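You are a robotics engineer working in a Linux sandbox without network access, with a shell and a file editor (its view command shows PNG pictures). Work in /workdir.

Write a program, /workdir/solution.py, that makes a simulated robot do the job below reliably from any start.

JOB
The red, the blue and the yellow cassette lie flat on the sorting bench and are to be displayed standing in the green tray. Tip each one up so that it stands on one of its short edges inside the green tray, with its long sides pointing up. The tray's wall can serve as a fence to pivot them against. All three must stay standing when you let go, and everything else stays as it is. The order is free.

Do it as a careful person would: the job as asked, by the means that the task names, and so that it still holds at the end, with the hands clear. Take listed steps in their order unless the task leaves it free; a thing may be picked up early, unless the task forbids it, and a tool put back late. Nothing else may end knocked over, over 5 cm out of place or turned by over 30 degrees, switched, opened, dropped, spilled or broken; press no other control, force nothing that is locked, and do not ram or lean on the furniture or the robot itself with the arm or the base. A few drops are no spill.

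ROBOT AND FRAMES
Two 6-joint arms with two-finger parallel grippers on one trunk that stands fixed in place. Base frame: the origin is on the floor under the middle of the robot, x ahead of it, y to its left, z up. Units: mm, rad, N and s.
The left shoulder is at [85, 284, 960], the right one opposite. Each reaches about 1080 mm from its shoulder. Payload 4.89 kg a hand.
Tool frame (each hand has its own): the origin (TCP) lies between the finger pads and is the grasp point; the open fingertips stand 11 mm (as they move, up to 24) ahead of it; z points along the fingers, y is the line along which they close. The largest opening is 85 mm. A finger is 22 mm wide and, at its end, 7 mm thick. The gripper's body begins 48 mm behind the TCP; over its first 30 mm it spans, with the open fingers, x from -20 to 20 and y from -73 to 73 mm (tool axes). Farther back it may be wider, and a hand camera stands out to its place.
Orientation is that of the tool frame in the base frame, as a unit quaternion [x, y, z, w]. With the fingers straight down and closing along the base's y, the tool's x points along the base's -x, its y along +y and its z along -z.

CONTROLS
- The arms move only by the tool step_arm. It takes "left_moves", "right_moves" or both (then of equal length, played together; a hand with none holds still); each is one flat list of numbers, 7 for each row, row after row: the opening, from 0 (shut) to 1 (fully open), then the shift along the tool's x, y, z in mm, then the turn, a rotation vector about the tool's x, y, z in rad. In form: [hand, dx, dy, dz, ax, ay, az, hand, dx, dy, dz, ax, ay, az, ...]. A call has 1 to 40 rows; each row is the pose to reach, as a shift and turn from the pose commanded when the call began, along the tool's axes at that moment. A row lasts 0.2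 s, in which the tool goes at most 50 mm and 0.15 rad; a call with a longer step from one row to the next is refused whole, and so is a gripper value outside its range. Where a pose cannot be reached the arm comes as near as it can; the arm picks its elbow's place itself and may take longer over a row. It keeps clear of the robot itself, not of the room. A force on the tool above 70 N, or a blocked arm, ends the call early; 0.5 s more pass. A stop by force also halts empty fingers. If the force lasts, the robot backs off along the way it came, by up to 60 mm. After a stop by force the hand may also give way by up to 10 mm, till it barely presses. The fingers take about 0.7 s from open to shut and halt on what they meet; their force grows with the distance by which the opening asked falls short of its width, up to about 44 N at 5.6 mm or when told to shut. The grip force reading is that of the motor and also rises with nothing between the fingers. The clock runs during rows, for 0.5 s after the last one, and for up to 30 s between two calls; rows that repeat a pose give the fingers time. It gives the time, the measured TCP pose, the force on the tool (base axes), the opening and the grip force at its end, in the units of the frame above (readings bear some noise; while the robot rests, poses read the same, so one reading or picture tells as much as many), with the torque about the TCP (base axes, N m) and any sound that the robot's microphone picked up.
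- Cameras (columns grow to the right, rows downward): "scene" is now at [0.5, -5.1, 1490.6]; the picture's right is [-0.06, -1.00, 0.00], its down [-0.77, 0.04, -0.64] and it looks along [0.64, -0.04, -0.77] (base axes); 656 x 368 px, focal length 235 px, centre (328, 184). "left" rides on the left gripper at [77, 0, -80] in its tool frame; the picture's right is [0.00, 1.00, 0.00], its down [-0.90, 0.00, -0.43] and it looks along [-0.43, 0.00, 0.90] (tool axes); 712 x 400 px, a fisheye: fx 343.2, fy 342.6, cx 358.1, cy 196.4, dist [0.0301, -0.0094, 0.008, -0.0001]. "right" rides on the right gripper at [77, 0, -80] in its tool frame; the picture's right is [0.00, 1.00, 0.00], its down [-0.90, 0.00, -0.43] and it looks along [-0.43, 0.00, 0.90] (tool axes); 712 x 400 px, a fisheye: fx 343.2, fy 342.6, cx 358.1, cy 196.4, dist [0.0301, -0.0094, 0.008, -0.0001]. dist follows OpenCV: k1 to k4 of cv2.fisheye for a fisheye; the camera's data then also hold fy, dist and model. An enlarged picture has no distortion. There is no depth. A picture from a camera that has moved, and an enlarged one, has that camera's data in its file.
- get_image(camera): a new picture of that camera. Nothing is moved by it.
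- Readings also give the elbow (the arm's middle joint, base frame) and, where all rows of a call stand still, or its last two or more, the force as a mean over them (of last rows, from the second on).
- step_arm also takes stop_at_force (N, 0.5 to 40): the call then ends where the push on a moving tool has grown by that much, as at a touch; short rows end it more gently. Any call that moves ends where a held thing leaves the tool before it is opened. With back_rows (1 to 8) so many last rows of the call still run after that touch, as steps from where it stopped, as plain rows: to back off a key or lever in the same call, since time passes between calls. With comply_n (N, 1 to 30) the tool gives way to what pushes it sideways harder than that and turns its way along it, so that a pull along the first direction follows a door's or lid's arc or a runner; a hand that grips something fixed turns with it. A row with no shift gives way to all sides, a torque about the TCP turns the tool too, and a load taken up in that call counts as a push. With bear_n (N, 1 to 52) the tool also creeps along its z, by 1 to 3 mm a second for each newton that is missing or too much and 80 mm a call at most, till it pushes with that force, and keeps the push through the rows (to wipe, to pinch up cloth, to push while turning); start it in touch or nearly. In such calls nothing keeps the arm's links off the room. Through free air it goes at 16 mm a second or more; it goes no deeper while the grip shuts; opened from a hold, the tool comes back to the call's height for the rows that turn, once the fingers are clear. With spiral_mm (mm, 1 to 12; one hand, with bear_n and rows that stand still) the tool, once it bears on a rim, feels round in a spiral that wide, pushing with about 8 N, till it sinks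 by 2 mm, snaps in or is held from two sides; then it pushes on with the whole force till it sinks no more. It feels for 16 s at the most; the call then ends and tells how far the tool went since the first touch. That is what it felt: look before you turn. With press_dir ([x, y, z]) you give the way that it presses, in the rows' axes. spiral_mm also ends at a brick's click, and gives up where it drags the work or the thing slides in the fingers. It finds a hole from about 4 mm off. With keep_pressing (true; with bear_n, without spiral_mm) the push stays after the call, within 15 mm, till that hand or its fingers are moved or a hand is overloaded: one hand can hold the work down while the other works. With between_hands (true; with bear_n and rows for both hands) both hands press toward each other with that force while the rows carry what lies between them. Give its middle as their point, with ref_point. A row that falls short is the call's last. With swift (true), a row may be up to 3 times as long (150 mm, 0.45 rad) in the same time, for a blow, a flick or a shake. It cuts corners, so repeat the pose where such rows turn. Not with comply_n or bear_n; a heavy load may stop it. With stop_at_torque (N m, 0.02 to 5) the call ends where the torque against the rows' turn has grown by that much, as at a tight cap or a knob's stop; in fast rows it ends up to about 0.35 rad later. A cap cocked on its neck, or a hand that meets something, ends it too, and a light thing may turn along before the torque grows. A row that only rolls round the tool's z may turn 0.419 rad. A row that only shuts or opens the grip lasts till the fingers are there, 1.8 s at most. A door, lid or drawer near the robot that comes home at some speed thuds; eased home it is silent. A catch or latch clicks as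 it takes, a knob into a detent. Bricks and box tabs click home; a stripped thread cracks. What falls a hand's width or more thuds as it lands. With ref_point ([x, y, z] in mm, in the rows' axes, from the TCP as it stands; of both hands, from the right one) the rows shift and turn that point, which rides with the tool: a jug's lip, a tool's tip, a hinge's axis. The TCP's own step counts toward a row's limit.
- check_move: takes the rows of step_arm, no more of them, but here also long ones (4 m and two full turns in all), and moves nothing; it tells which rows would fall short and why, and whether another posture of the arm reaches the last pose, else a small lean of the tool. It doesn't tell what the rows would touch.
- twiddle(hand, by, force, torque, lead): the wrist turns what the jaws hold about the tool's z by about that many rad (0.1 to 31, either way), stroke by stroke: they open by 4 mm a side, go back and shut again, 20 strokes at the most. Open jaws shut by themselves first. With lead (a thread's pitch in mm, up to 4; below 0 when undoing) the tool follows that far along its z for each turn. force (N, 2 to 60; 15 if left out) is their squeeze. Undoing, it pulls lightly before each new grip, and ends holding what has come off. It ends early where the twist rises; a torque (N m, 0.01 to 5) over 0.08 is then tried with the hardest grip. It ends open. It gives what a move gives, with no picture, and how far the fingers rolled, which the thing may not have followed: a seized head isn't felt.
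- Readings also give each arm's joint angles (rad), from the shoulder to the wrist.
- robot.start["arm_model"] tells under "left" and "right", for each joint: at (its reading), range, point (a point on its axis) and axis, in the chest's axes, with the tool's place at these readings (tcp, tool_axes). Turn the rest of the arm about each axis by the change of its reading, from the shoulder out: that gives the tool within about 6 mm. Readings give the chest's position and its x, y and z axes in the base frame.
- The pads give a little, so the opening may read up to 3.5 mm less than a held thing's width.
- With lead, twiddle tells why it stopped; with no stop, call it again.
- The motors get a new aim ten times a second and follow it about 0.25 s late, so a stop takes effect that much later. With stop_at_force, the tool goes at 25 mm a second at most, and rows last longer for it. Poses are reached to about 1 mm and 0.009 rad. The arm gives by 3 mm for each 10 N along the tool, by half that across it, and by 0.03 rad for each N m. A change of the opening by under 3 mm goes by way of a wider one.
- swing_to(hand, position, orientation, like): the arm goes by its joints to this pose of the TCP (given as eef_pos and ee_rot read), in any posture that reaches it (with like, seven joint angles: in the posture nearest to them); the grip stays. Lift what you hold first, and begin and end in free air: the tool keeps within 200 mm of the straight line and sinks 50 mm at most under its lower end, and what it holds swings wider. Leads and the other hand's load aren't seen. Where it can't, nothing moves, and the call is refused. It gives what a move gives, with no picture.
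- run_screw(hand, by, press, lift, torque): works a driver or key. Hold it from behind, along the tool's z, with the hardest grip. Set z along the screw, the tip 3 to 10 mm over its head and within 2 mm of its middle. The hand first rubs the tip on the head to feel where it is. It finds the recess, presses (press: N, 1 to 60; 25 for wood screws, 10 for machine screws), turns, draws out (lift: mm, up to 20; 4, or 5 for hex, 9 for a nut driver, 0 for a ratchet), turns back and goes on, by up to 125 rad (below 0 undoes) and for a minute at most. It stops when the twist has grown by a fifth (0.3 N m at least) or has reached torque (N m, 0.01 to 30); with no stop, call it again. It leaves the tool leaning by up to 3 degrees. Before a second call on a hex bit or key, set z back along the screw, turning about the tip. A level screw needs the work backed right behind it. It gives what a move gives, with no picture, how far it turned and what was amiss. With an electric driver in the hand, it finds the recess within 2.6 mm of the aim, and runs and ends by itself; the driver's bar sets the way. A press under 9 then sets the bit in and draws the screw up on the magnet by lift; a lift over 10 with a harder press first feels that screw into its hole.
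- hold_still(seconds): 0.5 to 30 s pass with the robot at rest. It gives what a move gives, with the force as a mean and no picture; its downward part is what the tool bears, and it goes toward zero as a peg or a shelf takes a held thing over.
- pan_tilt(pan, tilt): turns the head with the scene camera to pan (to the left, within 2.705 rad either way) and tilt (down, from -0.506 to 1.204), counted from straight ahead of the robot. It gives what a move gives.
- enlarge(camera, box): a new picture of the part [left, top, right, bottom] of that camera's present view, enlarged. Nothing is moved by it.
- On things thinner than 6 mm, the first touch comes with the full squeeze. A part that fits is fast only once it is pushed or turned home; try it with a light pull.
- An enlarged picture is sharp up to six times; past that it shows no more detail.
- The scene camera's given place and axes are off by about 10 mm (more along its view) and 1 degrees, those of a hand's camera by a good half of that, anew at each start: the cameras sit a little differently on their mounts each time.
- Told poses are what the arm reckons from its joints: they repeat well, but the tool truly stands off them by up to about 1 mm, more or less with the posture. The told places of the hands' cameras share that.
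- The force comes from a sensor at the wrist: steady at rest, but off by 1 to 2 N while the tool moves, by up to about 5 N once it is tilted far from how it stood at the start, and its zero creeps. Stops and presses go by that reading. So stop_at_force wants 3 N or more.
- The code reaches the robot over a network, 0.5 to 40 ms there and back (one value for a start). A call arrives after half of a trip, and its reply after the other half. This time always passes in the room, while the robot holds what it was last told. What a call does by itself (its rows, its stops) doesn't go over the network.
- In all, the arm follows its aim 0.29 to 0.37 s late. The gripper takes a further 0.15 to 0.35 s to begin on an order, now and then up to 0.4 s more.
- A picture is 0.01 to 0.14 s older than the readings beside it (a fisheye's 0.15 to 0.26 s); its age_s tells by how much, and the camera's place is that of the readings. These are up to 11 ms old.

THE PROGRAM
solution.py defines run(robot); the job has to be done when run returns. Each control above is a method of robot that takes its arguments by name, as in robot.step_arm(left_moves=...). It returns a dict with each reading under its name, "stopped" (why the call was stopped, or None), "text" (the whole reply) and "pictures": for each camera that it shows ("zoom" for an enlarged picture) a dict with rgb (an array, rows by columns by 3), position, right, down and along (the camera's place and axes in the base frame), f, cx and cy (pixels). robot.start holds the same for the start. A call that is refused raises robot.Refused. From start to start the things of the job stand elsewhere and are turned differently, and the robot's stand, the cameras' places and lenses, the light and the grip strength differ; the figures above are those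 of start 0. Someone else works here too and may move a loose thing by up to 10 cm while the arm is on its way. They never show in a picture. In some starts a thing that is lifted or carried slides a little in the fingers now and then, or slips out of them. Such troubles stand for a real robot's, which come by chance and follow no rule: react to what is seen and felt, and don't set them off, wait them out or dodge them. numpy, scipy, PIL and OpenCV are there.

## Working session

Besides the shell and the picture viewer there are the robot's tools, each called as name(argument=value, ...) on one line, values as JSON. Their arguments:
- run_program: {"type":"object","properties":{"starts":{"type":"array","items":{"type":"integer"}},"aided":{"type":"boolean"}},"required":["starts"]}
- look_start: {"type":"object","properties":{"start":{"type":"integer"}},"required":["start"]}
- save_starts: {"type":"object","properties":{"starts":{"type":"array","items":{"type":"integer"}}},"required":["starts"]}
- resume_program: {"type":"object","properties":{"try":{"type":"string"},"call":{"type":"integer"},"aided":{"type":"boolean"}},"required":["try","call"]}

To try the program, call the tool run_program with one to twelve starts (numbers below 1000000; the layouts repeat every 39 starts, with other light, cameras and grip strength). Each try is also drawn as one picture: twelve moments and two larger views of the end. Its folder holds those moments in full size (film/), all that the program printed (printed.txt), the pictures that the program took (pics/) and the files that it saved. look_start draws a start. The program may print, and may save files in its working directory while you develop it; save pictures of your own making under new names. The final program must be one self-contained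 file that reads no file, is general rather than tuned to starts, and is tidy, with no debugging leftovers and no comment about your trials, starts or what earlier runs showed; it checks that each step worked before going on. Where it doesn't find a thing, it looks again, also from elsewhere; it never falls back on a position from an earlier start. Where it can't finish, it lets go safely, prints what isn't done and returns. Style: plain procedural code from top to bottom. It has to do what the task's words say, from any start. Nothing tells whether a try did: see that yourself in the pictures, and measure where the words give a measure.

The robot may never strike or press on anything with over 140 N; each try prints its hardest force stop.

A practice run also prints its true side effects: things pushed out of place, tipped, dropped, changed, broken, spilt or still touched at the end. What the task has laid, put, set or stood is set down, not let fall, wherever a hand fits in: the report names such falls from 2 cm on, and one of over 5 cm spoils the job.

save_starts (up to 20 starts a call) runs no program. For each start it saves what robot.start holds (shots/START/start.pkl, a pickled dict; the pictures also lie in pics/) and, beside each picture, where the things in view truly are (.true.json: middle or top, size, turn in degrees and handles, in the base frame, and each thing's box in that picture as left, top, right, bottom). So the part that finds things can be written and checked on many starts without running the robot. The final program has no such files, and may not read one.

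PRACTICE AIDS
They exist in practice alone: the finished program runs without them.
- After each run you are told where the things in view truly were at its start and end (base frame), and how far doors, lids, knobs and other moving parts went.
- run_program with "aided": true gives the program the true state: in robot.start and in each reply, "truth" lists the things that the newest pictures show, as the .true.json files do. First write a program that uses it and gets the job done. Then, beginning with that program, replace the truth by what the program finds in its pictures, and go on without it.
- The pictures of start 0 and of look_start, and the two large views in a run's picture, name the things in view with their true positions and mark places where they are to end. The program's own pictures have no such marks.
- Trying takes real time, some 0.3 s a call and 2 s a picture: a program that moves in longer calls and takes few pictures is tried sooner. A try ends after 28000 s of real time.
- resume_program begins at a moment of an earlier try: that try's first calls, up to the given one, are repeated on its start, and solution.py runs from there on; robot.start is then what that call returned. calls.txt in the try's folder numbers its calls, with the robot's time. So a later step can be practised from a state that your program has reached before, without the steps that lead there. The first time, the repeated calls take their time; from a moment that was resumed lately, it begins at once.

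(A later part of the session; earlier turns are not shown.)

```bash
cd /workdir && sed -n 520,1000p solution.py
```

```text
def bench_map(pairs):
    """How far each cell lies within the bench's edge."""
    points = np.vstack([p["points"][abs(p["points"][:, 2] - BENCH) < 3] for p in pairs])
    edges = [origin + GRID_CELL * (np.arange(n + 1) - 0.5) for origin, n in zip(GRID_ORIGIN, GRID_SHAPE[:2])]
    seen = ndimage.binary_opening(np.histogram2d(points[:, 0], points[:, 1], edges)[0] >= 3, np.ones((7, 7)))
    bench = np.zeros(GRID_SHAPE[:2], np.uint8)
    cv2.fillConvexPoly(bench, cv2.convexHull(np.argwhere(seen)[:, ::-1].astype(np.int32)), 1)
    return ndimage.distance_transform_edt(bench) * GRID_CELL


def relief(rows):
    """The height map and the bench's map from rows of views."""
    pairs = [stereo(first, second) for row in rows for first, second in zip(row, row[1:])]
    return height_map(raised_points(pairs)), bench_map(pairs)

# ---------------------------------------------------------------- the arms

UPPER_ARM, FOREARM, WRIST_OFFSET, WRIST_LINK, HAND_LENGTH = 425.0, 392.0, 134.0, 100.0, 242.0
JOINT_LOW = np.array([-2.9, -1.6, 0.0, -1.1, 0.5, -2.95])
JOINT_HIGH = np.array([2.9, 1.9, 2.7, 4.6, 2.52, 2.95])


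def dot(a, b):
    return (a * b).sum(-1)


def shoulder(hand):
    """Where the axes of an arm's first two joints cross."""
    return np.array([60.0, 420 * SIDE[hand], 960])


def arm_chain(hand, joints):
    """Tool poses, and balls round the forearm and wrist, for arrays of joint angles."""
    s, q = SIDE[hand], joints[..., None]
    ahead = np.cos(q[..., 0, :]) * (1, 0, 0) - s * np.sin(q[..., 0, :]) * (0, 1, 0)
    across = np.cross(UP, ahead)
    upper, fore, link = (ahead * np.sin(a) + UP * np.cos(a) for a in (
        q[..., 1, :], q[..., 1, :] + q[..., 2, :], q[..., 1, :] + q[..., 2, :] - q[..., 3, :] + np.pi / 2))
    elbow = shoulder(hand) + UPPER_ARM * upper
    first = elbow + FOREARM * fore
    second = first - s * WRIST_OFFSET * across
    z = np.cross(across, link) * np.sin(q[..., 4, :]) - s * across * np.cos(q[..., 4, :])
    x = s * np.cross(z, link) * np.sin(q[..., 5, :]) - link * np.cos(q[..., 5, :])
    poses = np.zeros(joints.shape[:-1] + (4, 4))
    poses[..., :3, :] = np.stack([x, np.cross(z, x), z, second + WRIST_LINK * link + HAND_LENGTH * z], -1)
    poses[..., 3, 3] = 1
    centres = [first - length * fore for length in (0, 60, 120, 190)]
    centres += [first + s * 20 * across, (first + second) / 2, second - 25 * link, second + 35 * link]
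    return poses, np.stack(centres, -2)


def arm_joints(hand, poses):
    """Joint angles for arrays of tool poses, and the slack in mm: below zero, out of reach."""
    s, x, z = SIDE[hand], poses[..., :3, 0], poses[..., :3, 2]
    wrist = poses[..., :3, 3] - HAND_LENGTH * z - shoulder(hand)
    radius = np.maximum(np.hypot(wrist[..., 0], wrist[..., 1]), WRIST_OFFSET)
    heading = np.arctan2(wrist[..., 1], wrist[..., 0]) + s * np.arcsin(WRIST_OFFSET / radius)
    ahead = np.stack([np.cos(heading), np.sin(heading), 0 * heading], -1)
    across = np.cross(UP, ahead)
    link = np.cross(z, across)
    sine = np.linalg.norm(link, axis=-1) + 1e-9
    link /= sine[..., None]
    out, high = dot(wrist - WRIST_LINK * link, ahead), (wrist - WRIST_LINK * link)[..., 2]
    span = np.hypot(out, high)
    elbow = np.arccos(np.clip((span ** 2 - UPPER_ARM ** 2 - FOREARM ** 2) / (2 * UPPER_ARM * FOREARM), -1, 1))
    upper = np.arctan2(out, high) - np.arctan2(FOREARM * np.sin(elbow), UPPER_ARM + FOREARM * np.cos(elbow))
    joints = np.stack([-s * heading, upper, elbow, upper + elbow + np.arctan2(link[..., 2], dot(link, ahead)),
                       np.arctan2(sine, -s * dot(z, across)),
                       s * np.arctan2(dot(x, np.cross(z, link)), -dot(x, link))], -1)
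    in_range = 100 * np.minimum(joints - JOINT_LOW, JOINT_HIGH - joints).min(-1)
    own_side = np.minimum(wrist[..., 0] - 220, s * wrist[..., 1] + 620)
    return joints, np.min([UPPER_ARM + FOREARM - 7 - span, in_range, own_side], axis=0)


# ---------------------------------------------------------------- room to move

CASSETTE_BALLS = np.array([(x, y, 0, 6) for x in np.linspace(-45, 45, 6) for y in np.linspace(-27, 27, 4)])


def ball_centres(poses, balls):
    return np.einsum("...ij,bj->...bi", poses[..., :3, :3], balls[:, :3]) + poses[..., None, :3, 3]


def grid_cells(points):
    cells = np.rint((points - GRID_ORIGIN) / GRID_CELL).astype(int)
    return tuple(np.moveaxis(np.clip(cells, 0, np.array(GRID_SHAPE) - 1), -1, 0))


def box_distance(points, pose, half):
    outside = abs(apply(inverse(pose), points)) - half
    return np.linalg.norm(np.maximum(outside, 0), axis=-1) + np.minimum(outside.max(-1), 0)


def distance_field(heights, boxes):
    """Distance from each grid point to the clutter, leaving out the boxes (pose, half sizes) and thin specks."""
    cells = np.argwhere(GRID_CELL * np.arange(GRID_SHAPE[2]) < heights[..., None])
    for pose, half in boxes:
        cells = cells[box_distance(GRID_ORIGIN + GRID_CELL * cells, pose, half) > 11]
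    solid = np.zeros(GRID_SHAPE, bool)
    solid[tuple(cells.T)] = True
    wide, bulky = (ndimage.binary_opening(solid.any(2), np.ones((size, size))) for size in (2, 6))
    solid &= np.where(heights < 15, bulky, wide)[..., None]
    squares = np.full(GRID_SHAPE, 75.0 ** 2, np.float32)
    for level in np.flatnonzero(solid.any((0, 1))):
        across = ndimage.distance_transform_edt(~solid[..., level]).astype(np.float32)
        np.minimum(squares, across[..., None] ** 2 + np.float32(np.arange(GRID_SHAPE[2]) - level) ** 2, out=squares)
    return GRID_CELL * np.sqrt(squares)


def distance(job, points, without):
    """Distance from points to the clutter, the tray's walls and all cassettes but one."""
    local = abs(apply(inverse(job.tray), points)) - TRAY
    rim = np.hypot(*np.moveaxis(np.maximum(local[..., :2], 0), -1, 0)) + np.minimum(local[..., :2].max(-1), 0)
    wall = np.hypot(np.maximum(abs(rim + 3.7) - 3.7, 0), np.maximum(local[..., 2], 0))
    nearest = np.minimum(job.field[grid_cells(points)] + np.maximum(points[..., 2] - BENCH - 284, 0), wall)
    for colour, pose in job.cassettes.items():
        if colour != without:
            nearest = np.minimum(nearest, box_distance(points, pose, CASSETTE))
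    return nearest


def bench_margin(job, points):
    return job.bench[grid_cells(points)[:2]]


def cassette_room(job, poses, colour):
    return distance(job, ball_centres(poses, CASSETTE_BALLS), colour).min(-1) - CASSETTE[2]


def arm_room(job, hand, poses, opening, colour=None):
    """Free room round the hand and arm at these tool poses; under -20 where out of reach."""
    joints, slack = arm_joints(hand, poses)
    for posture in job.blocked[hand]:
        slack = np.minimum(slack, 100 * (abs(joints - posture).max(-1) - 0.1))
    room = slack - 20
    within = slack >= 0
    balls = gripper_balls(opening)
    arm = arm_chain(hand, joints[within])[1]
    centres = np.concatenate([ball_centres(poses[within], balls), arm], -2)
    radii = np.concatenate([balls[:, 3], np.full(arm.shape[-2], 54.0)])
    over_bench = centres[..., 2] - BENCH + np.where(np.arange(len(radii)) < 16, 25, 0)
    room[within] = np.maximum((np.minimum(distance(job, centres, colour), over_bench) - radii).min(-1), -20)
    return room


# ---------------------------------------------------------------- plans

def raised(hand, pose, by):
    """The tool pose lifted, and drawn toward the shoulder as far as the arm's reach calls for."""
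    inward = (shoulder(hand) - pose[:3, 3]) * (1, 1, 0)
    options = np.array([shifted(pose, by * UP + share * inward) for share in np.linspace(0, 0.3, 31)])
    return options[np.argmax(arm_joints(hand, options)[1] >= 3)]


def plan_path(job, hand, goal):
    """Poses of the empty hand along the lowest way through joint space that keeps clear, and its room."""
    start = tool_pose(job, hand)
    best = None, -np.inf, None
    for height in (0, 930, 970, 1010, 1060, 1120):
        lifted = [raised(hand, pose, height - pose[2, 3]) for pose in (start, goal) if pose[2, 3] < height]
        stops = arm_joints(hand, np.array([start, *lifted, goal]))[0]
        poses = arm_chain(hand, np.vstack([np.linspace(a, b, 60) for a, b in zip(stops, stops[1:])]))[0]
        room = np.minimum(arm_room(job, hand, poses, job.opening[hand]), poses[:, 2, 3] - BENCH - 60)
        from_ends = np.minimum(*(np.linalg.norm(poses[:, :3, 3] - p[:3, 3], axis=1) for p in (start, goal)))
        spare = (room - np.minimum(min(room[0], room[-1]) - 4 + 0.2 * from_ends, 28)).min()
        if spare > best[1]:
            best = poses, spare, room.min()
        if spare >= 0:
            break
    return best[0], best[2]


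def tip_pose(x, height, yaw, lean, opening):
    """The leaning hand whose fingertips' lowest edge is at (x, 0, height)."""
    return hand_pose((x, 0, height), yaw, lean) @ frame((11 * np.sign(lean), 0, -fingertip(opening)))


def grasp_choices(leans, insets):
    """Tool poses in a cassette's frame that grip it across its width, by face and end, and a cost for each."""
    ways = list(itertools.product(leans, insets))
    tools = [tip_pose(-inset, 1.3 - CASSETTE[2], 0, np.radians(lean), 2 * CASSETTE[1]) for lean, inset in ways]
    choices = [np.diag([end, end * face, face, 1]) @ tools for face in (1, -1) for end in (1, -1)]
    return np.array(choices), np.array([0.4 * abs(lean - 45) + 0.25 * abs(inset - 24) for lean, inset in ways])


def hover_over(tools):
    """The tool drawn back and up."""
    hover = tools.copy()
    hover[..., :3, 3] += 45 * UP - 25 * tools[..., :3, 2]
    return hover


def grasp_room(job, hand, tools, colour, opening=OPEN):
    return np.minimum(*(arm_room(job, hand, poses, opening, colour) for poses in (tools, hover_over(tools))))


def gripped(held):
    """Where the closing fingers put a cassette: square to them and midway between them."""
    y = np.array([0.0, np.sign(held[1, 1]), 0.0])
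    z = held[:3, 2] * (1, 0, 1) / np.hypot(held[0, 2], held[2, 2])
    return frame(held[:3, 3] * (1, 0, 1), np.column_stack([np.cross(y, z), y, z]))


def facing_hand(held):
    """The half turn, if any, that points a held cassette's x to its free end and its z to the hand."""
    x, _, z = np.sign(apply(inverse(held), (0, 0, -100)))
    return np.diag([-x, -x * z, z, 1])


def tipped(held, edge, heading, pitch):
    """Poses of a held cassette that is tipped up by pitch about the lower edge of its free end."""
    edge, heading, pitch = np.reshape(edge, (-1, 3)), np.ravel(heading), np.ravel(pitch)
    poses = np.tile(np.eye(4), (len(edge), 1, 1))
    poses[:, :3, :3] = Rotation.from_euler("ZY", np.column_stack([heading, pitch])).as_matrix()
    poses[:, :3, 3] = edge
    return poses @ frame(CASSETTE * (-1, 0, 1)) @ facing_hand(held)


def tipping(held, pose):
    """The edge, heading and pitch that tipped() takes to come closest to a pose."""
    pose = pose @ facing_hand(held)
    return apply(pose, CASSETTE * (1, 0, -1)), np.arctan2(-pose[0, 1], pose[1, 1]), np.arctan2(-pose[2, 0], pose[2, 2])


def in_tray(job, pose):
    return np.all(abs(apply(inverse(job.tray), pose[:3, 3]))[:2] < TRAY[:2] - 5)


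def level_under(job, pose):
    return TRAY_FLOOR if in_tray(job, pose) else BENCH


def is_flat(job, pose):
    return abs(pose[2, 2]) > np.cos(0.07) and pose[2, 3] < level_under(job, pose) + CASSETTE[2] + 9


def is_upright(job, pose):
    return abs(pose[2, 0]) > np.cos(0.12) and abs(pose[2, 3] - level_under(job, pose) - CASSETTE[0]) < 14


def stands_in_tray(job, pose):
    return is_upright(job, pose) and in_tray(job, pose)


def down_in_tray(job):
    """The cassettes that lie or lean in the tray and are still to be taken up."""
    return [colour for colour, pose in job.cassettes.items()
            if in_tray(job, pose) and not stands_in_tray(job, pose) and job.steps[colour] < MOST_STEPS]


def stand_spots(job, colour):
    """Spots to stand a cassette on, their costs, and the heading of the tray's back.

    The tray fills from the back. While another cassette is down in it, the spots are on the bench round it.
    """
    away = (yaw_of(job.tray) + np.pi / 4) % (np.pi / 2) - np.pi / 4
    floor = frame((*job.tray[:2, 3], TRAY_FLOOR), away * UP)
    if set(down_in_tray(job)) - {colour}:
        spots = apply(floor, [(r * np.cos(a), r * np.sin(a), BENCH - TRAY_FLOOR)
                              for r in (250, 300, 350) for a in np.radians(np.arange(0, 360, 12))])
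        return spots, np.maximum(130 - bench_margin(job, spots), 0) + 0.05 * abs(spots[:, 0] - 750), away
    done = sum(stands_in_tray(job, pose) for other, pose in job.cassettes.items() if other != colour)
    x, y = np.mgrid[-72:73:18, -72:73:18].reshape(2, -1)
    costs = 0.25 * abs(x - 54 + 54 * done) + 0.08 * abs(y - 36 * (-1) ** done)
    return apply(floor, np.column_stack([x, y, 0 * x])), costs, away


def plan_stand(job, hand, held, colour):
    """The best place to stand a held cassette, and its room."""
    spots, costs, away = stand_spots(job, colour)
    turns = np.radians(np.arange(-180, 180, 15))
    places = np.vstack([[tipped(held, (0, 0, 0), away + np.pi + turn, np.pi / 2)[0]] * len(spots) for turn in turns])
    places[:, :3, 3] = np.tile(spots + CASSETTE[0] * UP, (len(turns), 1))
    tools = places @ inverse(held)
    room = np.minimum(grasp_room(job, hand, tools, colour), cassette_room(job, places, colour) - 5)
    room = np.minimum(room, arm_room(job, hand, shifted(tools, OVER_RIM * UP), OPEN, colour))
    best = np.argmax(np.minimum(room, 20) + 3 * np.minimum(room, 8) - (costs + 8 * abs(turns[:, None])).ravel())
    return places[best], room[best]


def plan_carry(job, hand, colour, held, start, goal):
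    """Tool poses that take a held cassette from start to upright at goal, their least room and their cost.

    It goes straight, or first draws away from the bench's edge, or swings toward the shoulder for want of reach.
    """
    first, last = tipping(held, start)[0], tipping(held, goal)[0]
    straight, corners = carry_along(job, hand, colour, held, start, goal, [first, last]), []
    if bench_margin(job, first) < 80:
        ring = first + [(60 * np.cos(a), 60 * np.sin(a), 0) for a in np.radians(np.arange(0, 360, 15))]
        corners.append(ring[np.argmax(bench_margin(job, ring))])
    if straight[1] < 5:
        middle = (first + last) / 2
        corners += [middle + share * (shoulder(hand) - middle) for share in (0.12, 0.24)]
    bent = [carry_along(job, hand, colour, held, start, goal, [first, corner, last]) for corner in corners]
    return min([straight, *bent], key=lambda plan: plan[2])


def carry_along(job, hand, colour, held, start, goal, track):
    """The carry in which the cassette's lower edge keeps over a track of straight legs.

    The pads barely overlap a flat cassette, so it is tipped up as early and as low as reach and room allow.
    The search runs over the distance gone, the height, the pitch and the heading.
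    """
    (edge, heading, pitch), (last_edge, last_heading, _) = tipping(held, start), tipping(held, goal)
    turn = (last_heading - heading) % (2 * np.pi)
    legs = [np.linspace(a, b, int(np.linalg.norm((b - a)[:2]) / 35) + 2)[1:] for a, b in zip(track, track[1:])]
    spots = np.vstack([edge, *legs])
    lifted = edge[2] + 1.5 + CASSETTE[1] * abs(start[2, 1])
    heights = np.union1d(lifted, last_edge[2] + np.array([-50, -25, 0, 28, 58, 90]))
    pitches = np.linspace(pitch, np.pi / 2, int(abs(np.pi / 2 - pitch) / 0.265) + 2)
    turns = [np.linspace(a, b, int((b - a) / 0.38) + 1, endpoint=False) for a, b in ((0, turn), (turn, 2 * np.pi))]
    headings = heading + np.hstack(turns)
    spot, height, pitch, heading = np.meshgrid(range(len(spots)), heights, pitches, headings, indexing="ij")
    poses = tipped(held, np.concatenate([spots[spot, :2], height[..., None]], -1), heading, pitch)
    tools = poses @ inverse(held)
    nodes = np.arange(len(poses)).reshape(spot.shape)

    lift = lowest(poses)
    on_the_spot = np.isin(nodes, nodes[0, ..., 0]).ravel()
    room = np.minimum(arm_room(job, hand, tools, 2 * CASSETTE[1], colour), cassette_room(job, poses, colour))
    room = np.minimum(room, np.where(on_the_spot & (lift > -1), 30, 2 * lift + 8))
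    below = poses[:, :3, 3] * (1, 1, 0) + (BENCH + 8) * UP
    over_things = np.minimum(distance(job, below, colour), box_distance(below, job.tray, TRAY)) < 45
    risk = (0.1 + np.cos(pitch.ravel()) ** 2) * (1 + np.maximum(lift, 0) / 40 * (1 + 2 * over_things))
    risk += 2.5 * np.maximum(1 - bench_margin(job, below) / 90, 0)
    cost = risk + 0.01 * np.maximum(24 - room, 0) ** 2 + np.maximum(7 - room, 0) ** 2

    here, there = [], []
    for step in itertools.product((-1, 0, 1), repeat=4):
        if step > (0, 0, 0, 0):
            inside = tuple(slice(max(-d, 0), n - max(d, 0)) for d, n in zip(step[:3], nodes.shape))
            here.append(nodes[inside].ravel())
            there.append(np.roll(nodes, np.negative(step), (0, 1, 2, 3))[inside].ravel())
    here, there = np.hstack(here), np.hstack(there)
    wrist = arm_joints(hand, tools)[0][:, 5]
    seconds = 0.02 + np.hypot(np.linalg.norm(tools[here, :3, 3] - tools[there, :3, 3], axis=1) / 175,
                              np.linalg.norm(tools[here, :3, :3] - tools[there, :3, :3], axis=(1, 2)))
    weights = seconds * (cost[here] + cost[there]) / 2 + 1e5 * (abs(wrist[here] - wrist[there]) > 2)
    first = nodes[0, np.searchsorted(heights, lifted), 0, 0]
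    totals, before = csgraph.dijkstra(csr_matrix((weights, (here, there)), (len(poses),) * 2), False, first, True)
    way = [nodes[-1, np.searchsorted(heights, last_edge[2]), -1, len(turns[0])]]
    while way[-1] != first:
        way.append(before[way[-1]])
    return tools[way[::-1]], room[way[:-1]].min(), totals[way[0]]


def plan_grasp(job, colour):
    """The hand and tool pose that serve best for the grasp, the carry and the tray, and the least room of these."""
    pose = job.cassettes[colour]
    choices, costs = grasp_choices((25, 30, 35, 40, 45, 50, 65, 80), (15, 24, 31))
    options = []
    for hand, tools in itertools.product(SIDE, pose @ choices):
        room = grasp_room(job, hand, tools, colour)
        score = np.minimum(room, 20) + 3 * np.minimum(room, 8) - costs + 0.01 * SIDE[hand] * pose[1, 3]
        for failed_hand, failed in job.failed:
            score -= 15 * (failed_hand == hand) * (abs(tools - failed)[:, :3].max((1, 2)) < 8)
        best = np.argmax(score)
        options.append((score[best], hand, tools[best], room[best]))
    best = (-np.inf, None, None, None)
    for score, hand, tool, room in sorted(options, key=lambda option: -option[0]):
        if score > best[0] and room > -5:
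            held = inverse(tool) @ pose
            place, at_place = plan_stand(job, hand, held, colour)
            _, on_the_way, cost = plan_carry(job, hand, colour, held, pose, shifted(place, OVER_RIM * UP))
            score -= 0.5 * max(15 - at_place, 0) + 3 * max(8 - at_place, 0) + 1.5 * cost
            room = min(room, at_place + 4, on_the_way + 4)
        elif best[1]:
            continue
        if score > best[0]:
            best = score, hand, tool, room
    return best[1:]


def slide_ways(job, colour):
    """Straight and bowed ways along which a lying cassette can slide, the turn on each, and what each gains."""
    pose = job.cassettes[colour]
    steps, share = np.arange(-150, 151, 25), np.linspace(0, 1, 9)[:, None]
    moves = np.array([share * (x, y, turn) + bow * share * (1 - share) * (-y, x, 0) for x in steps for y in steps
                      for turn in np.radians(np.arange(-60, 61, 15)) for bow in (0, -0.6, 0.6)
                      if np.hypot(x, y) <= 150 and (not bow or np.hypot(x, y) > 60)])
    ways = np.zeros(moves.shape[:2] + (4, 4)) + pose
    ways[..., :2, 3] += moves[..., :2]
    spins = Rotation.from_rotvec(moves.reshape(-1, 3) * UP).as_matrix().reshape(len(moves), -1, 3, 3)
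    ways[..., :3, :3] = spins @ pose[:3, :3]
    room = cassette_room(job, ways, colour)
    on_bench = bench_margin(job, ball_centres(ways[:, -1], CASSETTE_BALLS)).min(-1) > 20
    stays = ~moves.any((1, 2))
    free = stays | on_bench & (room.min(1) >= np.minimum(room[:, 0] - 2, 8))
    moves, ways, room = moves[free], ways[free], room[free]
    choices, costs = grasp_choices((30, 38, 45), (24,))
    gain = np.max([np.minimum(grasp_room(job, hand, ways[:, -1, None, None] @ choices[:2], colour), 25) - costs
                   for hand in SIDE], axis=(0, 2, 3))
    gain -= 3 * np.maximum(12 - cassette_room(job, shifted(ways[:, -1], 30 * UP), colour), 0)
    length = np.linalg.norm(np.diff(moves[..., :2], axis=1), axis=2).sum(1)
    effort = 0.04 * length + 2 * abs(moves[:, -1, 2]) + 0.2 * np.maximum(20 - room[:, 3:].min(1), 0)
    return ways, moves[:, -1, 2], gain - gain[stays[free]] - effort


def press_choices(opening, spots, leans):
    """Tool poses in a lying cassette's frame that have both fingertips on its upper face."""
    presses = np.array([frame((*spot, 0)) @ tip_pose(0, CASSETTE[2], np.radians(yaw), np.radians(lean), opening)
                        for spot in spots for yaw in range(0, 360, 10) for lean in leans])
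    middle = presses[:, :3, 3] + fingertip(opening) * presses[:, :3, 2]
    middle -= 11 * np.sign(presses[:, 2, :1]) * presses[:, :3, 0]
    spread = abs(presses[:, :2, 1]) * (opening / 2 + 3.5)
    return presses[np.all(abs(middle[:, :2]) + spread < CASSETTE[:2] - 6, axis=1)]


def plan_slide(job, colour):
    """A stroke that leaves a cassette easier to grasp: hand, opening, tool poses, its end pose; or None.

    Only widely set fingertips can turn it. The last resort is to draw it by its rim, with little room to spare.
    """
    ways, turns, gains = slide_ways(job, colour)
    best, best_score = None, 2
    middle, leans = [(0, 0), (0, -12), (0, 12)], (-40, -30, -12, 12, 25, 35, 45, 52)
    rim = list(itertools.product((-40, -20, 0, 20, 40), (-22, 0, 22)))
    for opening, presses, least in ((70, press_choices(70, middle, leans), 6),
                                    (20, press_choices(20, middle + [(x, 0) for x in (-28, -15, 15, 28)], leans), 6),
                                    (0, press_choices(0, rim, (12, 30, 40, 45, 49, 53)), 2)):
        for hand in SIDE if opening or not best else ():
            tools = ways[0, 0] @ presses
            usable = presses[grasp_room(job, hand, tools, colour, opening) > least]
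            for i in np.argsort(-gains):
                if gains[i] <= best_score or not len(usable):
                    break
                if turns[i] and opening < 70:
                    continue
                strokes = ways[i] @ usable[:, None]
                with_lift = np.concatenate([strokes, hover_over(strokes[:, -1:])], 1)
                room = arm_room(job, hand, with_lift, opening, colour).min(1)
                score = gains[i] - 0.6 * np.maximum(22 - room, 0) - 0.05 * np.linalg.norm(usable[:, :2, 3], axis=1)
                k = np.argmax(np.where(room > least, score, -np.inf))
                if room[k] > least and score[k] > best_score:
                    best, best_score = (hand, opening, strokes[k], ways[i, -1]), score[k]
    return best


def plan_topple(job, colour):
    """A stroke of the shut fingers that draws a leaning or standing cassette down flat, clear of the others."""
    pose, level = job.cassettes[colour], level_under(job, job.cassettes[colour])
    axis = np.argmax(abs(pose[2, :3]))
    top = pose[:3, 3] + np.sign(pose[2, axis]) * CASSETTE[axis] * pose[:3, axis]
    presses = np.array([frame(top) @ tip_pose(0, 0, yaw, lean, 0)
                        for yaw in np.radians(np.arange(0, 360, 15)) for lean in (-0.4, -0.15, 0.15, 0.4)])
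    standing = [other for name, other in job.cassettes.items() if name != colour and stands_in_tray(job, other)]
    best, best_score = None, -np.inf
    for face in (pose, pose @ frame(turn=(np.pi, 0, 0))):
        downhill = face[:3, 2] * (1, 1, 0) / (np.linalg.norm(face[:2, 2]) + 1e-9)
        flat = frame(turn=np.cross(downhill, UP) * np.arccos(np.clip(face[2, 2], -1, 1))) @ face
        end = lying(*(face[:2, 3] + (face[2, 3] - level + 8) * downhill[:2]), yaw_of(flat), level)
        outline = ball_centres(end, CASSETTE_BALLS)
        if face[2, 2] < -0.12 or any(box_distance(outline, other, CASSETTE).min() < 18 for other in standing):
            continue
        strokes = np.array([presses, shifted(presses, 35 * downhill)])
        sunk = shifted(strokes[1], max(level + 2 * CASSETTE[2] - top[2], -45) * UP)
        landing = min(cassette_room(job, end, colour), bench_margin(job, end[:3, 3]) - 70, 25)
        for hand in SIDE:
            room = arm_room(job, hand, np.array([*strokes, sunk, hover_over(presses)]), 0, colour).min(0).clip(max=22)
            k = np.argmax(room + 10 * abs(presses[:, 2, 2]))
            if room[k] > 3 and room[k] + landing > best_score:
                best, best_score = (hand, 0, strokes[:, k], end), room[k] + landing
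    return best


# ---------------------------------------------------------------- moves

def tool_pose(job, hand):
    return frame(job.reading[hand + "_eef_pos"], Rotation.from_quat(job.reading[hand + "_ee_rot"]).as_matrix())


def spaced(poses, step):
    """Poses on the way through these, after the first, at most step mm apart."""
    poses = np.array(poses)
    gaps = [max(np.divide(gap_between(a, b), (step, min(0.13, step / 100)))) + 1e-6 for a, b in zip(poses, poses[1:])]
    marks = np.cumsum([0, *gaps])
    at = np.linspace(0, marks[-1], int(marks[-1]) + 2)[1:]
    turns = Slerp(marks, Rotation.from_matrix(poses[:, :3, :3]))(at).as_matrix()
    positions = np.column_stack([np.interp(at, marks, poses[:, axis, 3]) for axis in range(3)])
```

```bash
cd /workdir && sed -n 1000,1474p solution.py
```

```text
    positions = np.column_stack([np.interp(at, marks, poses[:, axis, 3]) for axis in range(3)])
    return [frame(position, turn) for position, turn in zip(positions, turns)]


def follow(job, hand, poses, step=40, **guard):
    """Move the tool through poses, step mm a row. False if it was stopped or the arm can't go that way."""
    while len(poses):
        start = tool_pose(job, hand)
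        poses = spaced([start, *poses], step)
        now, poses = poses[:23], poses[23:]
        rows = [(job.opening[hand] / OPEN, *apply(inverse(start), pose[:3, 3]), *turn_between(start, pose))
                for pose in now + now[-1:]]
        moves = {hand + "_moves": np.ravel(rows).tolist()}
        try:
            short = re.search(r"fall short: row (\d+)", job.robot.check_move(**moves)["text"])
            if short:
                job.blocked[hand].append(arm_joints(hand, now[min(int(short[1]), len(now)) - 1])[0])
                return False
            job.reading = job.robot.step_arm(**moves, **guard)
        except job.robot.Refused:
            return False
        if job.reading["stopped"] or differ(tool_pose(job, hand), now[-1], 10, 0.08):
            return False
    return True


def feel_toward(job, hand, goal, step):
    """Go straight and slowly toward goal. True if the hand met something on the way."""
    return not follow(job, hand, [goal], step, stop_at_force=4)


def set_grip(job, hand, opening):
    job.opening[hand] = opening
    job.reading = job.robot.step_arm(**{hand + "_moves": [opening / OPEN, 0, 0, 0, 0, 0, 0]})


def is_holding(job, hand):
    return abs(job.reading[hand + "_opening"] - 2 * CASSETTE[1]) < 4


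def travel(job, hand, goal):
    """Take the empty hand to goal, by feel where the way is tight and where it ends low. True if it got there."""
    path, room = plan_path(job, hand, goal)
    way = [*path[1:-1], goal]
    brisk = max((i + 1 for i, pose in enumerate(way) if room >= 0 and pose[2, 3] > BENCH + 135), default=0)
    return follow(job, hand, way[:brisk]) and follow(job, hand, way[brisk:], stop_at_force=8)


def park(job, hand):
    goal = hand_pose((480, 520 * SIDE[hand], 1130), np.pi, 0)
    job.opening[hand] = OPEN
    return gap_between(tool_pose(job, hand), goal)[0] < 10 or travel(job, hand, goal)


def take_turn(job, hand):
    """Make this the working hand, with the other one out of the way."""
    job.hand = hand
    return all(park(job, other) for other in SIDE if other != hand)


# ---------------------------------------------------------------- looking

def look(job, hand):
    picture = job.robot.get_image(camera=hand)["pictures"][hand]
    return make_view(picture, hand, tool_pose(job, hand), job.reading[hand + "_opening"], job.mount[hand])


def cassette_boxes(job, without=None):
    return [(pose, CASSETTE + 2) for colour, pose in job.cassettes.items() if colour != without]


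def view_of(job, view, colour):
    """The view, with the tray's walls and the other cassettes known to hide what is behind them."""
    walls = [(job.tray @ frame(side * (TRAY - 3) * across), np.where(across, 4, TRAY + 1))
             for across in np.eye(3)[:2] for side in (-1, 1)]
    return dict(view, screens=walls + cassette_boxes(job, colour))


def settled(job, pose):
    """A seen cassette's pose, put flat or upright on the bench or the tray's floor if it is close to that."""
    level = level_under(job, pose)
    if is_upright(job, pose):
        lean = np.cross(pose[:3, 0] * np.sign(pose[2, 0]), UP)
        return frame((*pose[:2, 3], level + CASSETTE[0]), lean) @ frame(turn=pose[:3, :3])
    return lying(*pose[:2, 3], yaw_of(pose), level) if is_flat(job, pose) else pose


def facing(view, pose):
    """The half turn, if any, that brings a cassette's z to the side of the camera."""
    return frame(turn=(np.pi * (apply(inverse(pose), view["pose"][:3, 3])[2] < 0), 0, 0))


def refind(view, guess, spread=(5, 5, 3, 0.03, 0.03, 0.1), in_view=0.45):
    """A cassette's pose close to a guess, and how well its label or its outline shows there: 1 and over is sure.

    The label may be either way round, and the share in_view of the cassette has to be in view.
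    """
    fits = []
    for turn in (0, np.pi):
        flip = facing(view, guess) @ frame(turn=turn * UP)
        pose = fit_free([(view, "label"), (view, "shell")], guess @ flip, spread, (10, 7, 5, 3, 2, 2))
        (shown, label), (_, shell) = (support(view, kind, pose) for kind in ("label", "shell"))
        fits.append((pose @ flip, max(label / 0.5, shell / 0.7) * (shown > in_view)))
        if label > 0.55:
            return fits[-1]
    return max(fits, key=lambda fit: fit[1])


def survey_views(job):
    """Rows of pictures over the whole bench; each survey takes them from other places."""
    rows, aside = [], (0, 48, -24)[job.surveys % 3]
    for hand, s in SIDE.items():
        near = [hand_pose((660 + 35 * (-1) ** k, s * (500 - 95 * k + aside), 1090), np.pi, 0.14) for k in range(6)]
        far = [hand_pose((880 + 35 * (-1) ** k, s * (30 + 95 * k + aside), 1070), s * (0.09 * k - 0.55), 0.66)
               for k in range(7)]
        job.opening[hand] = OPEN
        if take_turn(job, hand):
            rows += [[look(job, hand) for pose in stations if travel(job, hand, pose)] for stations in (near, far)]
    job.surveys += 1
    job.surveys_due -= 1
    return rows


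def survey(job):
    """Look over the whole bench for the tray, the cassettes and the clutter."""
    rows = survey_views(job)
    views = [view for row in rows for view in row]
    groups = find_lying(views, "label")
    sure = [group for group in groups[:3] if len(group) > 2]
    if len(sure) > job.calibrated_on:
        job.mount, job.calibrated_on = calibrate(sure), len(sure)
        for view in views:
            view["pose"] = view["told"] @ job.mount[view["hand"]]
    tray = find_tray(views)
    if tray is None:
        return
    job.tray = tray
    job.cassettes = upright = {colour: pose for colour, pose in job.cassettes.items() if is_upright(job, pose)}
    labelled = by_colour(job, views, groups)
    job.cassettes = upright | labelled
    adopt(job, upright.values())
    heights, job.bench = relief(rows)
    map_clutter(job, heights)
    for colour in [colour for colour in job.cassettes if colour not in labelled]:
        sight(job, colour)
    if missing(job):
        search(job, views)
        map_clutter(job, heights)


def by_colour(job, views, groups):
    """The poses of those sighted labels that the other views bear out, by their colour."""
    views, found = [view_of(job, view, None) for view in views], {}
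    for group in groups:
        guess = max((refind(view, pose) for view, pose in group), key=lambda fit: fit[1])[0]
        pose, surety = confirm(views, "label", guess)
        if surety >= 1:
            names = [label_colour(view, pose) for view, _ in group]
            found.setdefault(max(COLOURS, key=names.count), settled(job, pose))
    return found


def map_clutter(job, heights):
    """All that stands on the bench is clutter, but for the known things. Unless one is missing, the tray holds none."""
    known = [(job.tray, TRAY), *((pose, CASSETTE) for pose in job.cassettes.values())]
    job.field = distance_field(heights, known if missing(job) else [*known, (job.tray, TRAY + (-20, -20, 70))])


def search(job, views):
    """Search for missing cassettes: in any attitude where one was lost and in the tray, then label down anywhere."""
    for place in [*job.lost_at[::-1][:3], job.tray]:
        if missing(job):
            views = [view_of(job, view, None) for view in views + look_around(job, place[:2, 3])]
            adopt(job, find_resting(views, place[:2, 3], job.cassettes.values()))
    if missing(job):
        views = [view_of(job, view, None) for view in views]
        fits = [confirm(views, "shell", group[0][1]) for group in find_lying(views, "shell")]
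        adopt(job, [pose for pose, surety in fits if surety >= 1 and is_flat(job, pose)])


def adopt(job, poses):
    """Take cassettes that were found for the missing ones."""
    for pose in poses:
        if missing(job) and is_free(job, pose):
            job.cassettes[missing(job)[0]] = settled(job, pose)


def is_free(job, pose, colour=None):
    """True unless a known cassette, other than this colour's, already is at the pose."""
    return not is_near(pose, [other for other, _ in cassette_boxes(job, colour)], 25)


def find_near(job, view, colour):
    """A cassette's pose in about the plane in which it was last seen, or None."""
    view = view_of(job, view, colour)
    pose, surety = refind(view, job.cassettes[colour])
    if surety >= 1.2:
        return pose
    plane = job.cassettes[colour] @ facing(view, job.cassettes[colour])
    fits = [(pose, surety)] + [refind(view, guess) for edges in (LABEL, SHELL + (0, 0, CASSETTE[2], 0, 0, 0))
                               for guess in match_plane(view, edges, plane, 3, 144)]
    fits = [(pose, surety) for pose, surety in fits
            if surety >= 1 and -14 < lowest(pose) < 25 and is_free(job, pose, colour)]
    return max(fits, key=lambda fit: fit[1])[0] if fits else None


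def lookouts(job, hand, target, leans, least, used=()):
    """Tool poses, well apart and the nearest first, that show a target's face at an angle whose sine is over least."""
    poses = np.array([hand_pose(target[:3, 3], yaw, lean) @ frame((12, 0, -237))
                      for yaw in np.radians(np.arange(0, 360, 15)) for lean in leans])
    eyes = apply(inverse(target), ball_centres(poses, CAMERA[None])[:, 0])
    poses = poses[(arm_room(job, hand, poses, OPEN) > 25) & (abs(eyes[:, 2]) > least * np.linalg.norm(eyes, axis=1))]
    way = abs(arm_joints(hand, poses)[0] - arm_joints(hand, tool_pose(job, hand))[0]).sum(1)
    chosen = list(used)
    for pose in poses[np.argsort(way)]:
        if not is_near(pose @ frame(CAMERA), [other @ frame(CAMERA) for other in chosen], 150):
            chosen.append(pose)
    return chosen[len(used):]


def look_around(job, spot):
    """Slanting pictures of a spot on the bench from all sides that the hands can reach."""
    views, target = [], frame((*spot, BENCH + 40))
    for hand in sorted(SIDE, key=lambda hand: -SIDE[hand] * spot[1]):
        poses = lookouts(job, hand, target, (1.1, -0.6), 0, [view["tool"] for view in views])
        if poses and take_turn(job, hand):
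            views += [look(job, hand) for pose in poses if travel(job, hand, pose)]
    return views


def sight(job, colour):
    """Find a cassette again, from here or else from elsewhere. Forget its place if it isn't seen."""
    hand = job.hand
    pose = find_near(job, look(job, hand), colour)
    for lookout in lookouts(job, hand, job.cassettes[colour], (0.9, -0.25, -0.6), 0.6)[:3]:
        if pose is None and travel(job, hand, lookout):
            pose = find_near(job, look(job, hand), colour)
    if pose is None:
        forget(job, colour)
        return False
    job.cassettes[colour] = settled(job, pose)
    return True


def held_pose(job, view, colour, held):
    """Where a cassette sits in the hand now; as before unless the view shows all of it."""
    view, fits = view_of(job, view, colour), [(held, 1)]
    if screened(view, apply(view["tool"] @ held, CASSETTE_BALLS[:, :3] * 1.1)).any():
        return held
    for along, pivot in itertools.product((0, 10, -10, 20, -20), np.radians((0, 12, -12, 24, -24))):
        guess = view["tool"] @ frame(turn=(0, pivot, 0)) @ held @ frame((along, 0, 0))
        pose, surety = refind(view, guess, (6, 2, 3, 0.02, 0.08, 0.03), 0.7)
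        pose = inverse(view["tool"]) @ pose
        if not differ(pose, gripped(pose), 6, 0.15):
            fits.append((gripped(pose), surety))
            if surety >= 1.2:
                break
    return max(fits, key=lambda fit: fit[1])[0]


def tray_moved(job, view):
    """Bring the tray's pose up to date. True if it has changed."""
    view = dict(view, screens=cassette_boxes(job))
    tray, share = fit_tray([view], job.tray, (10, 6, 4, 3))
    if share < 0.55:
        tray = find_tray([view], job.tray)
    if tray is None or not differ(tray, job.tray, 11, 0.08):
        return False
    job.tray = tray
    return True


# ---------------------------------------------------------------- the steps

def approach(job, hand, colour, tool):
    """Hover over a tool pose planned on a cassette and look. The pose as seen from there, or None if it has moved."""
    before = job.cassettes[colour]
    if not (take_turn(job, hand) and travel(job, hand, hover_over(tool))):
        job.failed.append((hand, tool))
        return None
    if not sight(job, colour) or differ(before, job.cassettes[colour], 9, 0.1):
        return None
    if differ(tool_pose(job, hand), hover_over(tool), 8, 0.05) and not travel(job, hand, hover_over(tool)):
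        return None
    return job.cassettes[colour] @ inverse(before) @ tool


def slide(job, colour, hand, opening, stroke, end):
    """Press the fingertips on a cassette and draw it over the bench; one that isn't flat is followed down."""
    job.opening[hand] = opening
    start = approach(job, hand, colour, stroke[0])
    if start is None:
        return
    if not feel_toward(job, hand, shifted(start, 8 * UP), 5) and feel_toward(job, hand, shifted(start, -7 * UP), 1.5):
        touch = tool_pose(job, hand)
        if not is_flat(job, job.cassettes[colour]):
            follow(job, hand, [shifted(touch, (stroke[-1] - stroke[0])[:3, 3])], 2.5, bear_n=5)
            job.cassettes[colour] = end
        elif abs(touch[2, 3] - start[2, 3]) < 5:
            follow(job, hand, [shifted(touch, -UP * (5 if opening > 50 else 3.5))])
            sunk = UP * (tool_pose(job, hand)[2, 3] - start[2, 3])
            follow(job, hand, [shifted(pose, sunk) for pose in stroke[1:]], 5, stop_at_force=25)
            job.cassettes[colour] = end
    lifted = shifted(tool_pose(job, hand), 10 * UP)
    follow(job, hand, [lifted, hover_over(shifted(lifted, -5 * UP))], 10)
    sight(job, colour)


def grip_is_good(job, colour, hand, held):
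    """True if the fingers hold a cassette and, unless it is in the tray's shade, it is seen to sit as planned."""
    if not is_holding(job, hand) or in_tray(job, job.cassettes[colour]):
        return is_holding(job, hand)
    expected = tool_pose(job, hand) @ held
    seen, surety = refind(view_of(job, look(job, hand), colour), expected)
    return surety > 0.8 and not differ(seen, expected, 12, 0.2) or job.steps[colour] > MOST_STEPS / 2


def pick(job, colour, hand, planned):
    """Close the fingers on a cassette where it lies. Its pose in the tool frame, or None."""
    job.opening[hand] = OPEN
    tool = approach(job, hand, colour, planned)
    if tool is None:
        return None
    hover = hover_over(tool)
    if follow(job, hand, [hover], 20) and not feel_toward(job, hand, shifted(tool, 0.3 * (hover - tool)[:3, 3]), 5):
        feel_toward(job, hand, tool, 2.5)
    reached = tool_pose(job, hand)
    if gap_between(reached, tool)[0] < 4.5:
        held = gripped(inverse(reached) @ job.cassettes[colour])
        set_grip(job, hand, 0)
        if grip_is_good(job, colour, hand, held):
            return held
        set_grip(job, hand, OPEN)
    job.failed.append((hand, planned))
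    follow(job, hand, [hover], 10)
    return None


def bring(job, colour, hand, held):
    """Tip a held cassette up and carry it over a free place. That place or None, and its pose in the hand."""
    for _ in range(6):
        place, room = plan_stand(job, hand, held, colour)
        way = plan_carry(job, hand, colour, held, tool_pose(job, hand) @ held, shifted(place, OVER_RIM * UP))[0]
        arrived = follow(job, hand, way)
        if not is_holding(job, hand):
            break
        view = look(job, hand)
        held = held_pose(job, view, colour, held)
        job.cassettes[colour] = view["tool"] @ held
        fits = grasp_room(job, hand, (place @ inverse(held))[None], colour)[0] > min(room, 10) - 4
        if not tray_moved(job, view) and arrived and fits:
            return place, held
    return None, held


def set_down(job, colour, hand, held, place):
    """Lower a held cassette till it rests at its place, upright; it may shift in the fingers meanwhile."""
    for _ in range(5):
        tool = place @ inverse(held)
        above = max(job.cassettes[colour][2, 3] - place[2, 3], 14)
        follow(job, hand, [shifted(tool, above * UP), shifted(tool, 14 * UP)], 15)
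        touched = is_holding(job, hand) and feel_toward(job, hand, shifted(tool, -15 * UP), 1.8)
        if not is_holding(job, hand):
            break
        view = look(job, hand)
        held = held_pose(job, view, colour, held)
        job.cassettes[colour] = view["tool"] @ held
        if touched and abs(job.cassettes[colour][2, 0]) > np.cos(np.radians(2.5)):
            return True
    return False


def stand(job, colour, hand, held):
    """Stand a held cassette, let go and see that it stays. Failing that, put it down where it is."""
    place, held = bring(job, colour, hand, held)
    if (place is None or not set_down(job, colour, hand, held, place)) and is_holding(job, hand):
        feel_toward(job, hand, shifted(tool_pose(job, hand), -200 * UP), 3)
        job.cassettes[colour] = tool_pose(job, hand) @ held
    if is_holding(job, hand):
        job.set_down_at.append(job.cassettes[colour])
        set_grip(job, hand, OPEN)
        follow(job, hand, [hover_over(tool_pose(job, hand))], 8)
        sight(job, colour)
    else:
        job.cassettes[colour] = tool_pose(job, hand) @ held
        forget(job, colour)
        travel(job, hand, raised(hand, tool_pose(job, hand), 80))


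def forget(job, colour):
    """Mark a cassette as one to search for."""
    job.lost_at.append(job.cassettes.pop(colour))
    job.surveys_due = 2


def missing(job):
    return [colour for colour in COLOURS if colour not in job.cassettes]


def unfinished(job):
    return [colour for colour in COLOURS if colour in missing(job) or not stands_in_tray(job, job.cassettes[colour])]


def move(job, colour, hand, tool):
    held = pick(job, colour, hand, tool)
    if held is not None:
        stand(job, colour, hand, held)


def make_room(job, beside):
    """Take the standing cassette that is nearest to a pose out of the tray. False if none can be gripped."""
    standing = [colour for colour in COLOURS if colour not in unfinished(job)]
    for colour in sorted(standing, key=lambda colour: gap_between(job.cassettes[colour], beside)[0]):
        hand, tool, room = plan_grasp(job, colour)
        if room > 2:
            move(job, colour, hand, tool)
            return True
    return False


def work_on(job, colour):
    """Take the next step on a cassette: draw it to where it can be gripped, or pick it up and stand it."""
    job.steps[colour] += 1
    pose, stroke = job.cassettes[colour], None
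    hand, tool, room = plan_grasp(job, colour)
    if stands_in_tray(job, pose) and (room < 6 or job.steps[colour] > 8):
        job.set_down_at.append(pose)
        return
    if is_flat(job, pose):
        stroke = plan_slide(job, colour) if room < (9 if job.steps[colour] <= 4 else 3) else None
    elif room < 3 or abs(pose[2, 1]) > 0.2:
        stroke = plan_topple(job, colour)
    if stroke:
        slide(job, colour, *stroke)
    elif room < 3 and colour in down_in_tray(job) and make_room(job, pose):
        return
    elif room < -3:
        job.steps[colour] += 4
        forget(job, colour)
    else:
        move(job, colour, hand, tool)


def next_colour(job):
    """One that is down in the tray, else the farthest; one that gives trouble waits. None if there is none to try.

    One that fell and happens to stand in the tray is also taken up again, to be set down properly.
    """
    colours = [colour for colour, pose in job.cassettes.items() if job.steps[colour] < MOST_STEPS
               and not (stands_in_tray(job, pose) and is_near(pose, job.set_down_at, 18))]
    return min(down_in_tray(job) or colours, default=None,
               key=lambda colour: (job.steps[colour] // 5, -job.cassettes[colour][0, 3]))


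def new_job(robot):
    return SimpleNamespace(
        robot=robot, reading=robot.start, hand="left", opening=dict.fromkeys(SIDE, OPEN),
        mount=dict.fromkeys(SIDE, frame()), calibrated_on=0, surveys=0, surveys_due=2,
        tray=frame(), cassettes={}, field=np.full(GRID_SHAPE, 300, np.float32), bench=None,
        steps=dict.fromkeys(COLOURS, 0), failed=[], blocked={hand: [] for hand in SIDE}, lost_at=[], set_down_at=[])


def run(robot):
    job = new_job(robot)
    while True:
        if missing(job) and job.surveys < MOST_SURVEYS and (job.surveys_due > 0 or not next_colour(job)):
            survey(job)
        elif next_colour(job):
            work_on(job, next_colour(job))
        elif unfinished(job) or all([sight(job, colour) for colour in COLOURS]) and not unfinished(job):
            break
    for hand in SIDE:
        park(job, hand)
    for colour in unfinished(job):
        print(f"Not done: the {colour} cassette does not stand in the tray.")
```

```bash
cd /workdir && ls runs/028_start62 runs/028_start62/film && cat runs/028_start62/printed.txt && cat runs/028_start62/calls.txt | cut -c1-200 | head -150
```

```text
runs/028_start62:
calls.txt
film
film.png
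pics
printed.txt
solution.py

runs/028_start62/film:
00_0s.png
01_24s.png
02_55s.png
03_102s.png
04_127s.png
05_162s.png
06_221s.png
07_276s.png
08_347s.png
09_461s.png
10_570s.png
11_703s.png
1 0.1 s check_move
2 2.7 s step_arm
3 2.7 s check_move
4 4.9 s step_arm
5 5.0 s get_image
6 5.0 s check_move
7 6.5 s step_arm
8 6.5 s get_image
9 6.6 s check_move
10 8.0 s step_arm
11 8.0 s get_image
12 8.1 s check_move
13 9.5 s step_arm
14 9.5 s get_image
15 9.6 s check_move
16 11.1 s step_arm
17 11.1 s get_image
18 11.2 s check_move
19 12.6 s step_arm
20 12.6 s get_image
21 12.7 s check_move
22 17.7 s step_arm
23 17.7 s get_image
24 17.8 s check_move
25 19.2 s step_arm
26 19.3 s get_image
27 19.4 s check_move
28 20.8 s step_arm
29 20.8 s get_image
30 20.9 s check_move
31 22.3 s step_arm
32 22.3 s get_image
33 22.4 s check_move
34 23.8 s step_arm
35 23.8 s get_image
36 23.9 s check_move
37 25.4 s step_arm
38 25.4 s get_image
39 25.4 s check_move
40 26.9 s step_arm
41 26.9 s get_image
42 27.0 s check_move
43 32.4 s step_arm
44 32.4 s check_move
45 33.6 s step_arm
46 33.6 s check_move
47 35.7 s step_arm
48 35.7 s get_image
49 35.8 s check_move
50 37.2 s step_arm
51 37.2 s get_image
52 37.3 s check_move
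53 38.9 s step_arm
54 38.9 s get_image
55 39.0 s check_move
56 40.4 s step_arm
57 40.4 s get_image
58 40.5 s check_move
59 41.9 s step_arm
60 41.9 s get_image
61 42.0 s check_move
62 43.4 s step_arm
63 43.4 s get_image
64 43.5 s check_move
65 48.5 s step_arm
66 48.5 s get_image
67 48.6 s check_move
68 50.2 s step_arm
69 50.2 s get_image
70 50.3 s check_move
71 51.7 s step_arm
72 51.8 s get_image
73 51.8 s check_move
74 53.2 s step_arm
75 53.3 s get_image
76 53.4 s check_move
77 54.8 s step_arm
78 54.8 s get_image
79 54.9 s check_move
80 56.3 s step_arm
81 56.3 s get_image
82 56.4 s check_move
83 57.8 s step_arm
84 57.9 s get_image
85 74.5 s check_move
86 77.9 s step_arm
87 77.9 s check_move
88 83.8 s step_arm
89 83.8 s get_image
90 84.3 s check_move
91 87.7 s step_arm
92 87.7 s check_move
93 90.2 s step_arm
94 90.2 s check_move
95 91.3 s step_arm
96 91.3 s check_move
97 96.7 s step_arm
98 96.7 s check_move
99 98.8 s step_arm
100 98.8 s check_move
101 101.2 s step_arm
102 101.2 s get_image
103 101.8 s check_move
104 108.4 s step_arm
105 108.4 s check_move
106 114.2 s step_arm
107 114.2 s get_image
108 114.3 s check_move
109 115.3 s step_arm
110 115.4 s check_move
111 118.2 s step_arm
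112 118.2 s check_move
113 120.8 s step_arm
114 122.9 s step_arm
115 122.9 s get_image
116 123.3 s check_move
117 125.8 s step_arm
118 125.8 s check_move
119 127.2 s step_arm
120 127.2 s check_move
121 132.3 s step_arm
122 132.3 s check_move
123 134.3 s step_arm
124 134.3 s get_image
125 134.4 s check_move
126 135.8 s step_arm
127 135.9 s get_image
128 135.9 s check_move
129 137.4 s step_arm
130 137.4 s get_image
131 137.5 s check_move
132 138.9 s step_arm
133 138.9 s get_image
134 139.0 s check_move
135 140.4 s step_arm
136 140.4 s get_image
137 140.5 s check_move
138 141.9 s step_arm
139 142.0 s get_image
140 142.1 s check_move
141 147.1 s step_arm
142 147.1 s get_image
143 147.2 s check_move
144 148.6 s step_arm
145 148.6 s get_image
146 148.7 s check_move
147 150.1 s step_arm
148 150.1 s get_image
149 150.2 s check_move
150 151.6 s step_arm
```

```bash
cd /workdir && ls runs/028_start62/pics | head -30; ls runs/028_start62/pics | wc -l; ls runs/028_start62/pics | tail -8; cat t38.py; cat b.sh; cat sl.py; ls src; cat runs/028_start62/pics/$(ls runs/028_start62/pics | grep json | sed -n 40p)
```

```text
000_left.json
000_left.png
000_right.json
000_right.png
000_scene.json
000_scene.png
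005_left.json
005_left.png
009_left.json
009_left.png
012_left.json
012_left.png
015_left.json
015_left.png
019_left.json
019_left.png
022_left.json
022_left.png
026_left.json
026_left.png
029_left.json
029_left.png
032_left.json
032_left.png
035_left.json
035_left.png
039_left.json
039_left.png
042_left.json
042_left.png
344
695_right.json
695_right.png
698_right.json
698_right.png
699_right.json
699_right.png
700_right.json
700_right.png
import glob,json,cv2,numpy as np,sys
from scipy.spatial.transform import Rotation
ims=[]
for d,gs in (('runs/028_start62',[114,245,348,525,631]),('runs/027_start56',[110,211,312])):
    for g in gs:
        f=[p for n in (g,g+1) for p in glob.glob(f'{d}/pics/{n:03d}_*.png')][0]
        j=json.load(open(f[:-3]+'json'))
        R=np.column_stack([j[k] for k in ('right','down','along')]); Rc=np.column_stack([(0,1,0),(-.9036,0,-.4284),(-.4284,0,.9036)])
        T=R@Rc.T; tcp=np.array(j['position'])-T@(77,0,-80)
        print(f,tcp.round(1),'lean',np.degrees(np.arcsin(T[2,0])).round(1),'yaw',np.degrees(np.arctan2(T[1,0],T[0,0])).round(),'roll',np.degrees(np.arcsin(T[2,1])).round(1))
        im=cv2.imread(f)[:,156:556].copy(); cv2.putText(im,f[5:],(5,20),0,.5,(0,255,255),1); ims.append(im)
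cv2.imwrite('v/a.png',np.vstack([np.hstack(ims[:4]),np.hstack(ims[4:])]))
cat src/p1.py src/p2.py src/p3.py src/p4.py > solution.py
[ "$1" = dev ] && cat src/dev.py >> solution.py
python3 -c "import ast;ast.parse(open('solution.py').read())" && wc -l solution.py
import sys,re
run,a,b=sys.argv[1],int(sys.argv[2]),int(sys.argv[3])
skip=sys.argv[4].split(',') if len(sys.argv)>4 else []
for l in open(f'runs/{run}/log.txt'):
    if l[0]!='[' or not l[1].isdigit(): continue
    n=int(l[1:l.index(']')]); w=l.split()[1]
    if a<=n<=b and w not in ['sight','carry','slide','pick','bring','tray_moved']+skip:
        l=re.sub(r'stopped in row (\d+) \((\w+) hand\): (.{0,32})[^\[]*',r'row\1 \3 ',l.rstrip())
        l=re.sub(r'(\d)\.\d\b',r'\1',l).replace('  ',' ').replace(', ',',').replace("'",'')
        print(l[:int(__import__('os').environ.get('W',210))])
dev.py
p1.py
p2.py
p3.py
p4.py
{"position": [926.7, 72.8, 1178.0], "right": [-0.519, -0.8547, 0.0055], "down": [-0.8357, 0.5061, -0.2132], "along": [0.1794, -0.1153, -0.977], "f": 343.2, "cx": 358.1, "cy": 196.4, "fy": 342.6, "dist": [0.0301, -0.0094, 0.008, -0.0001], "model": "fisheye", "age_s": 0.239}
```

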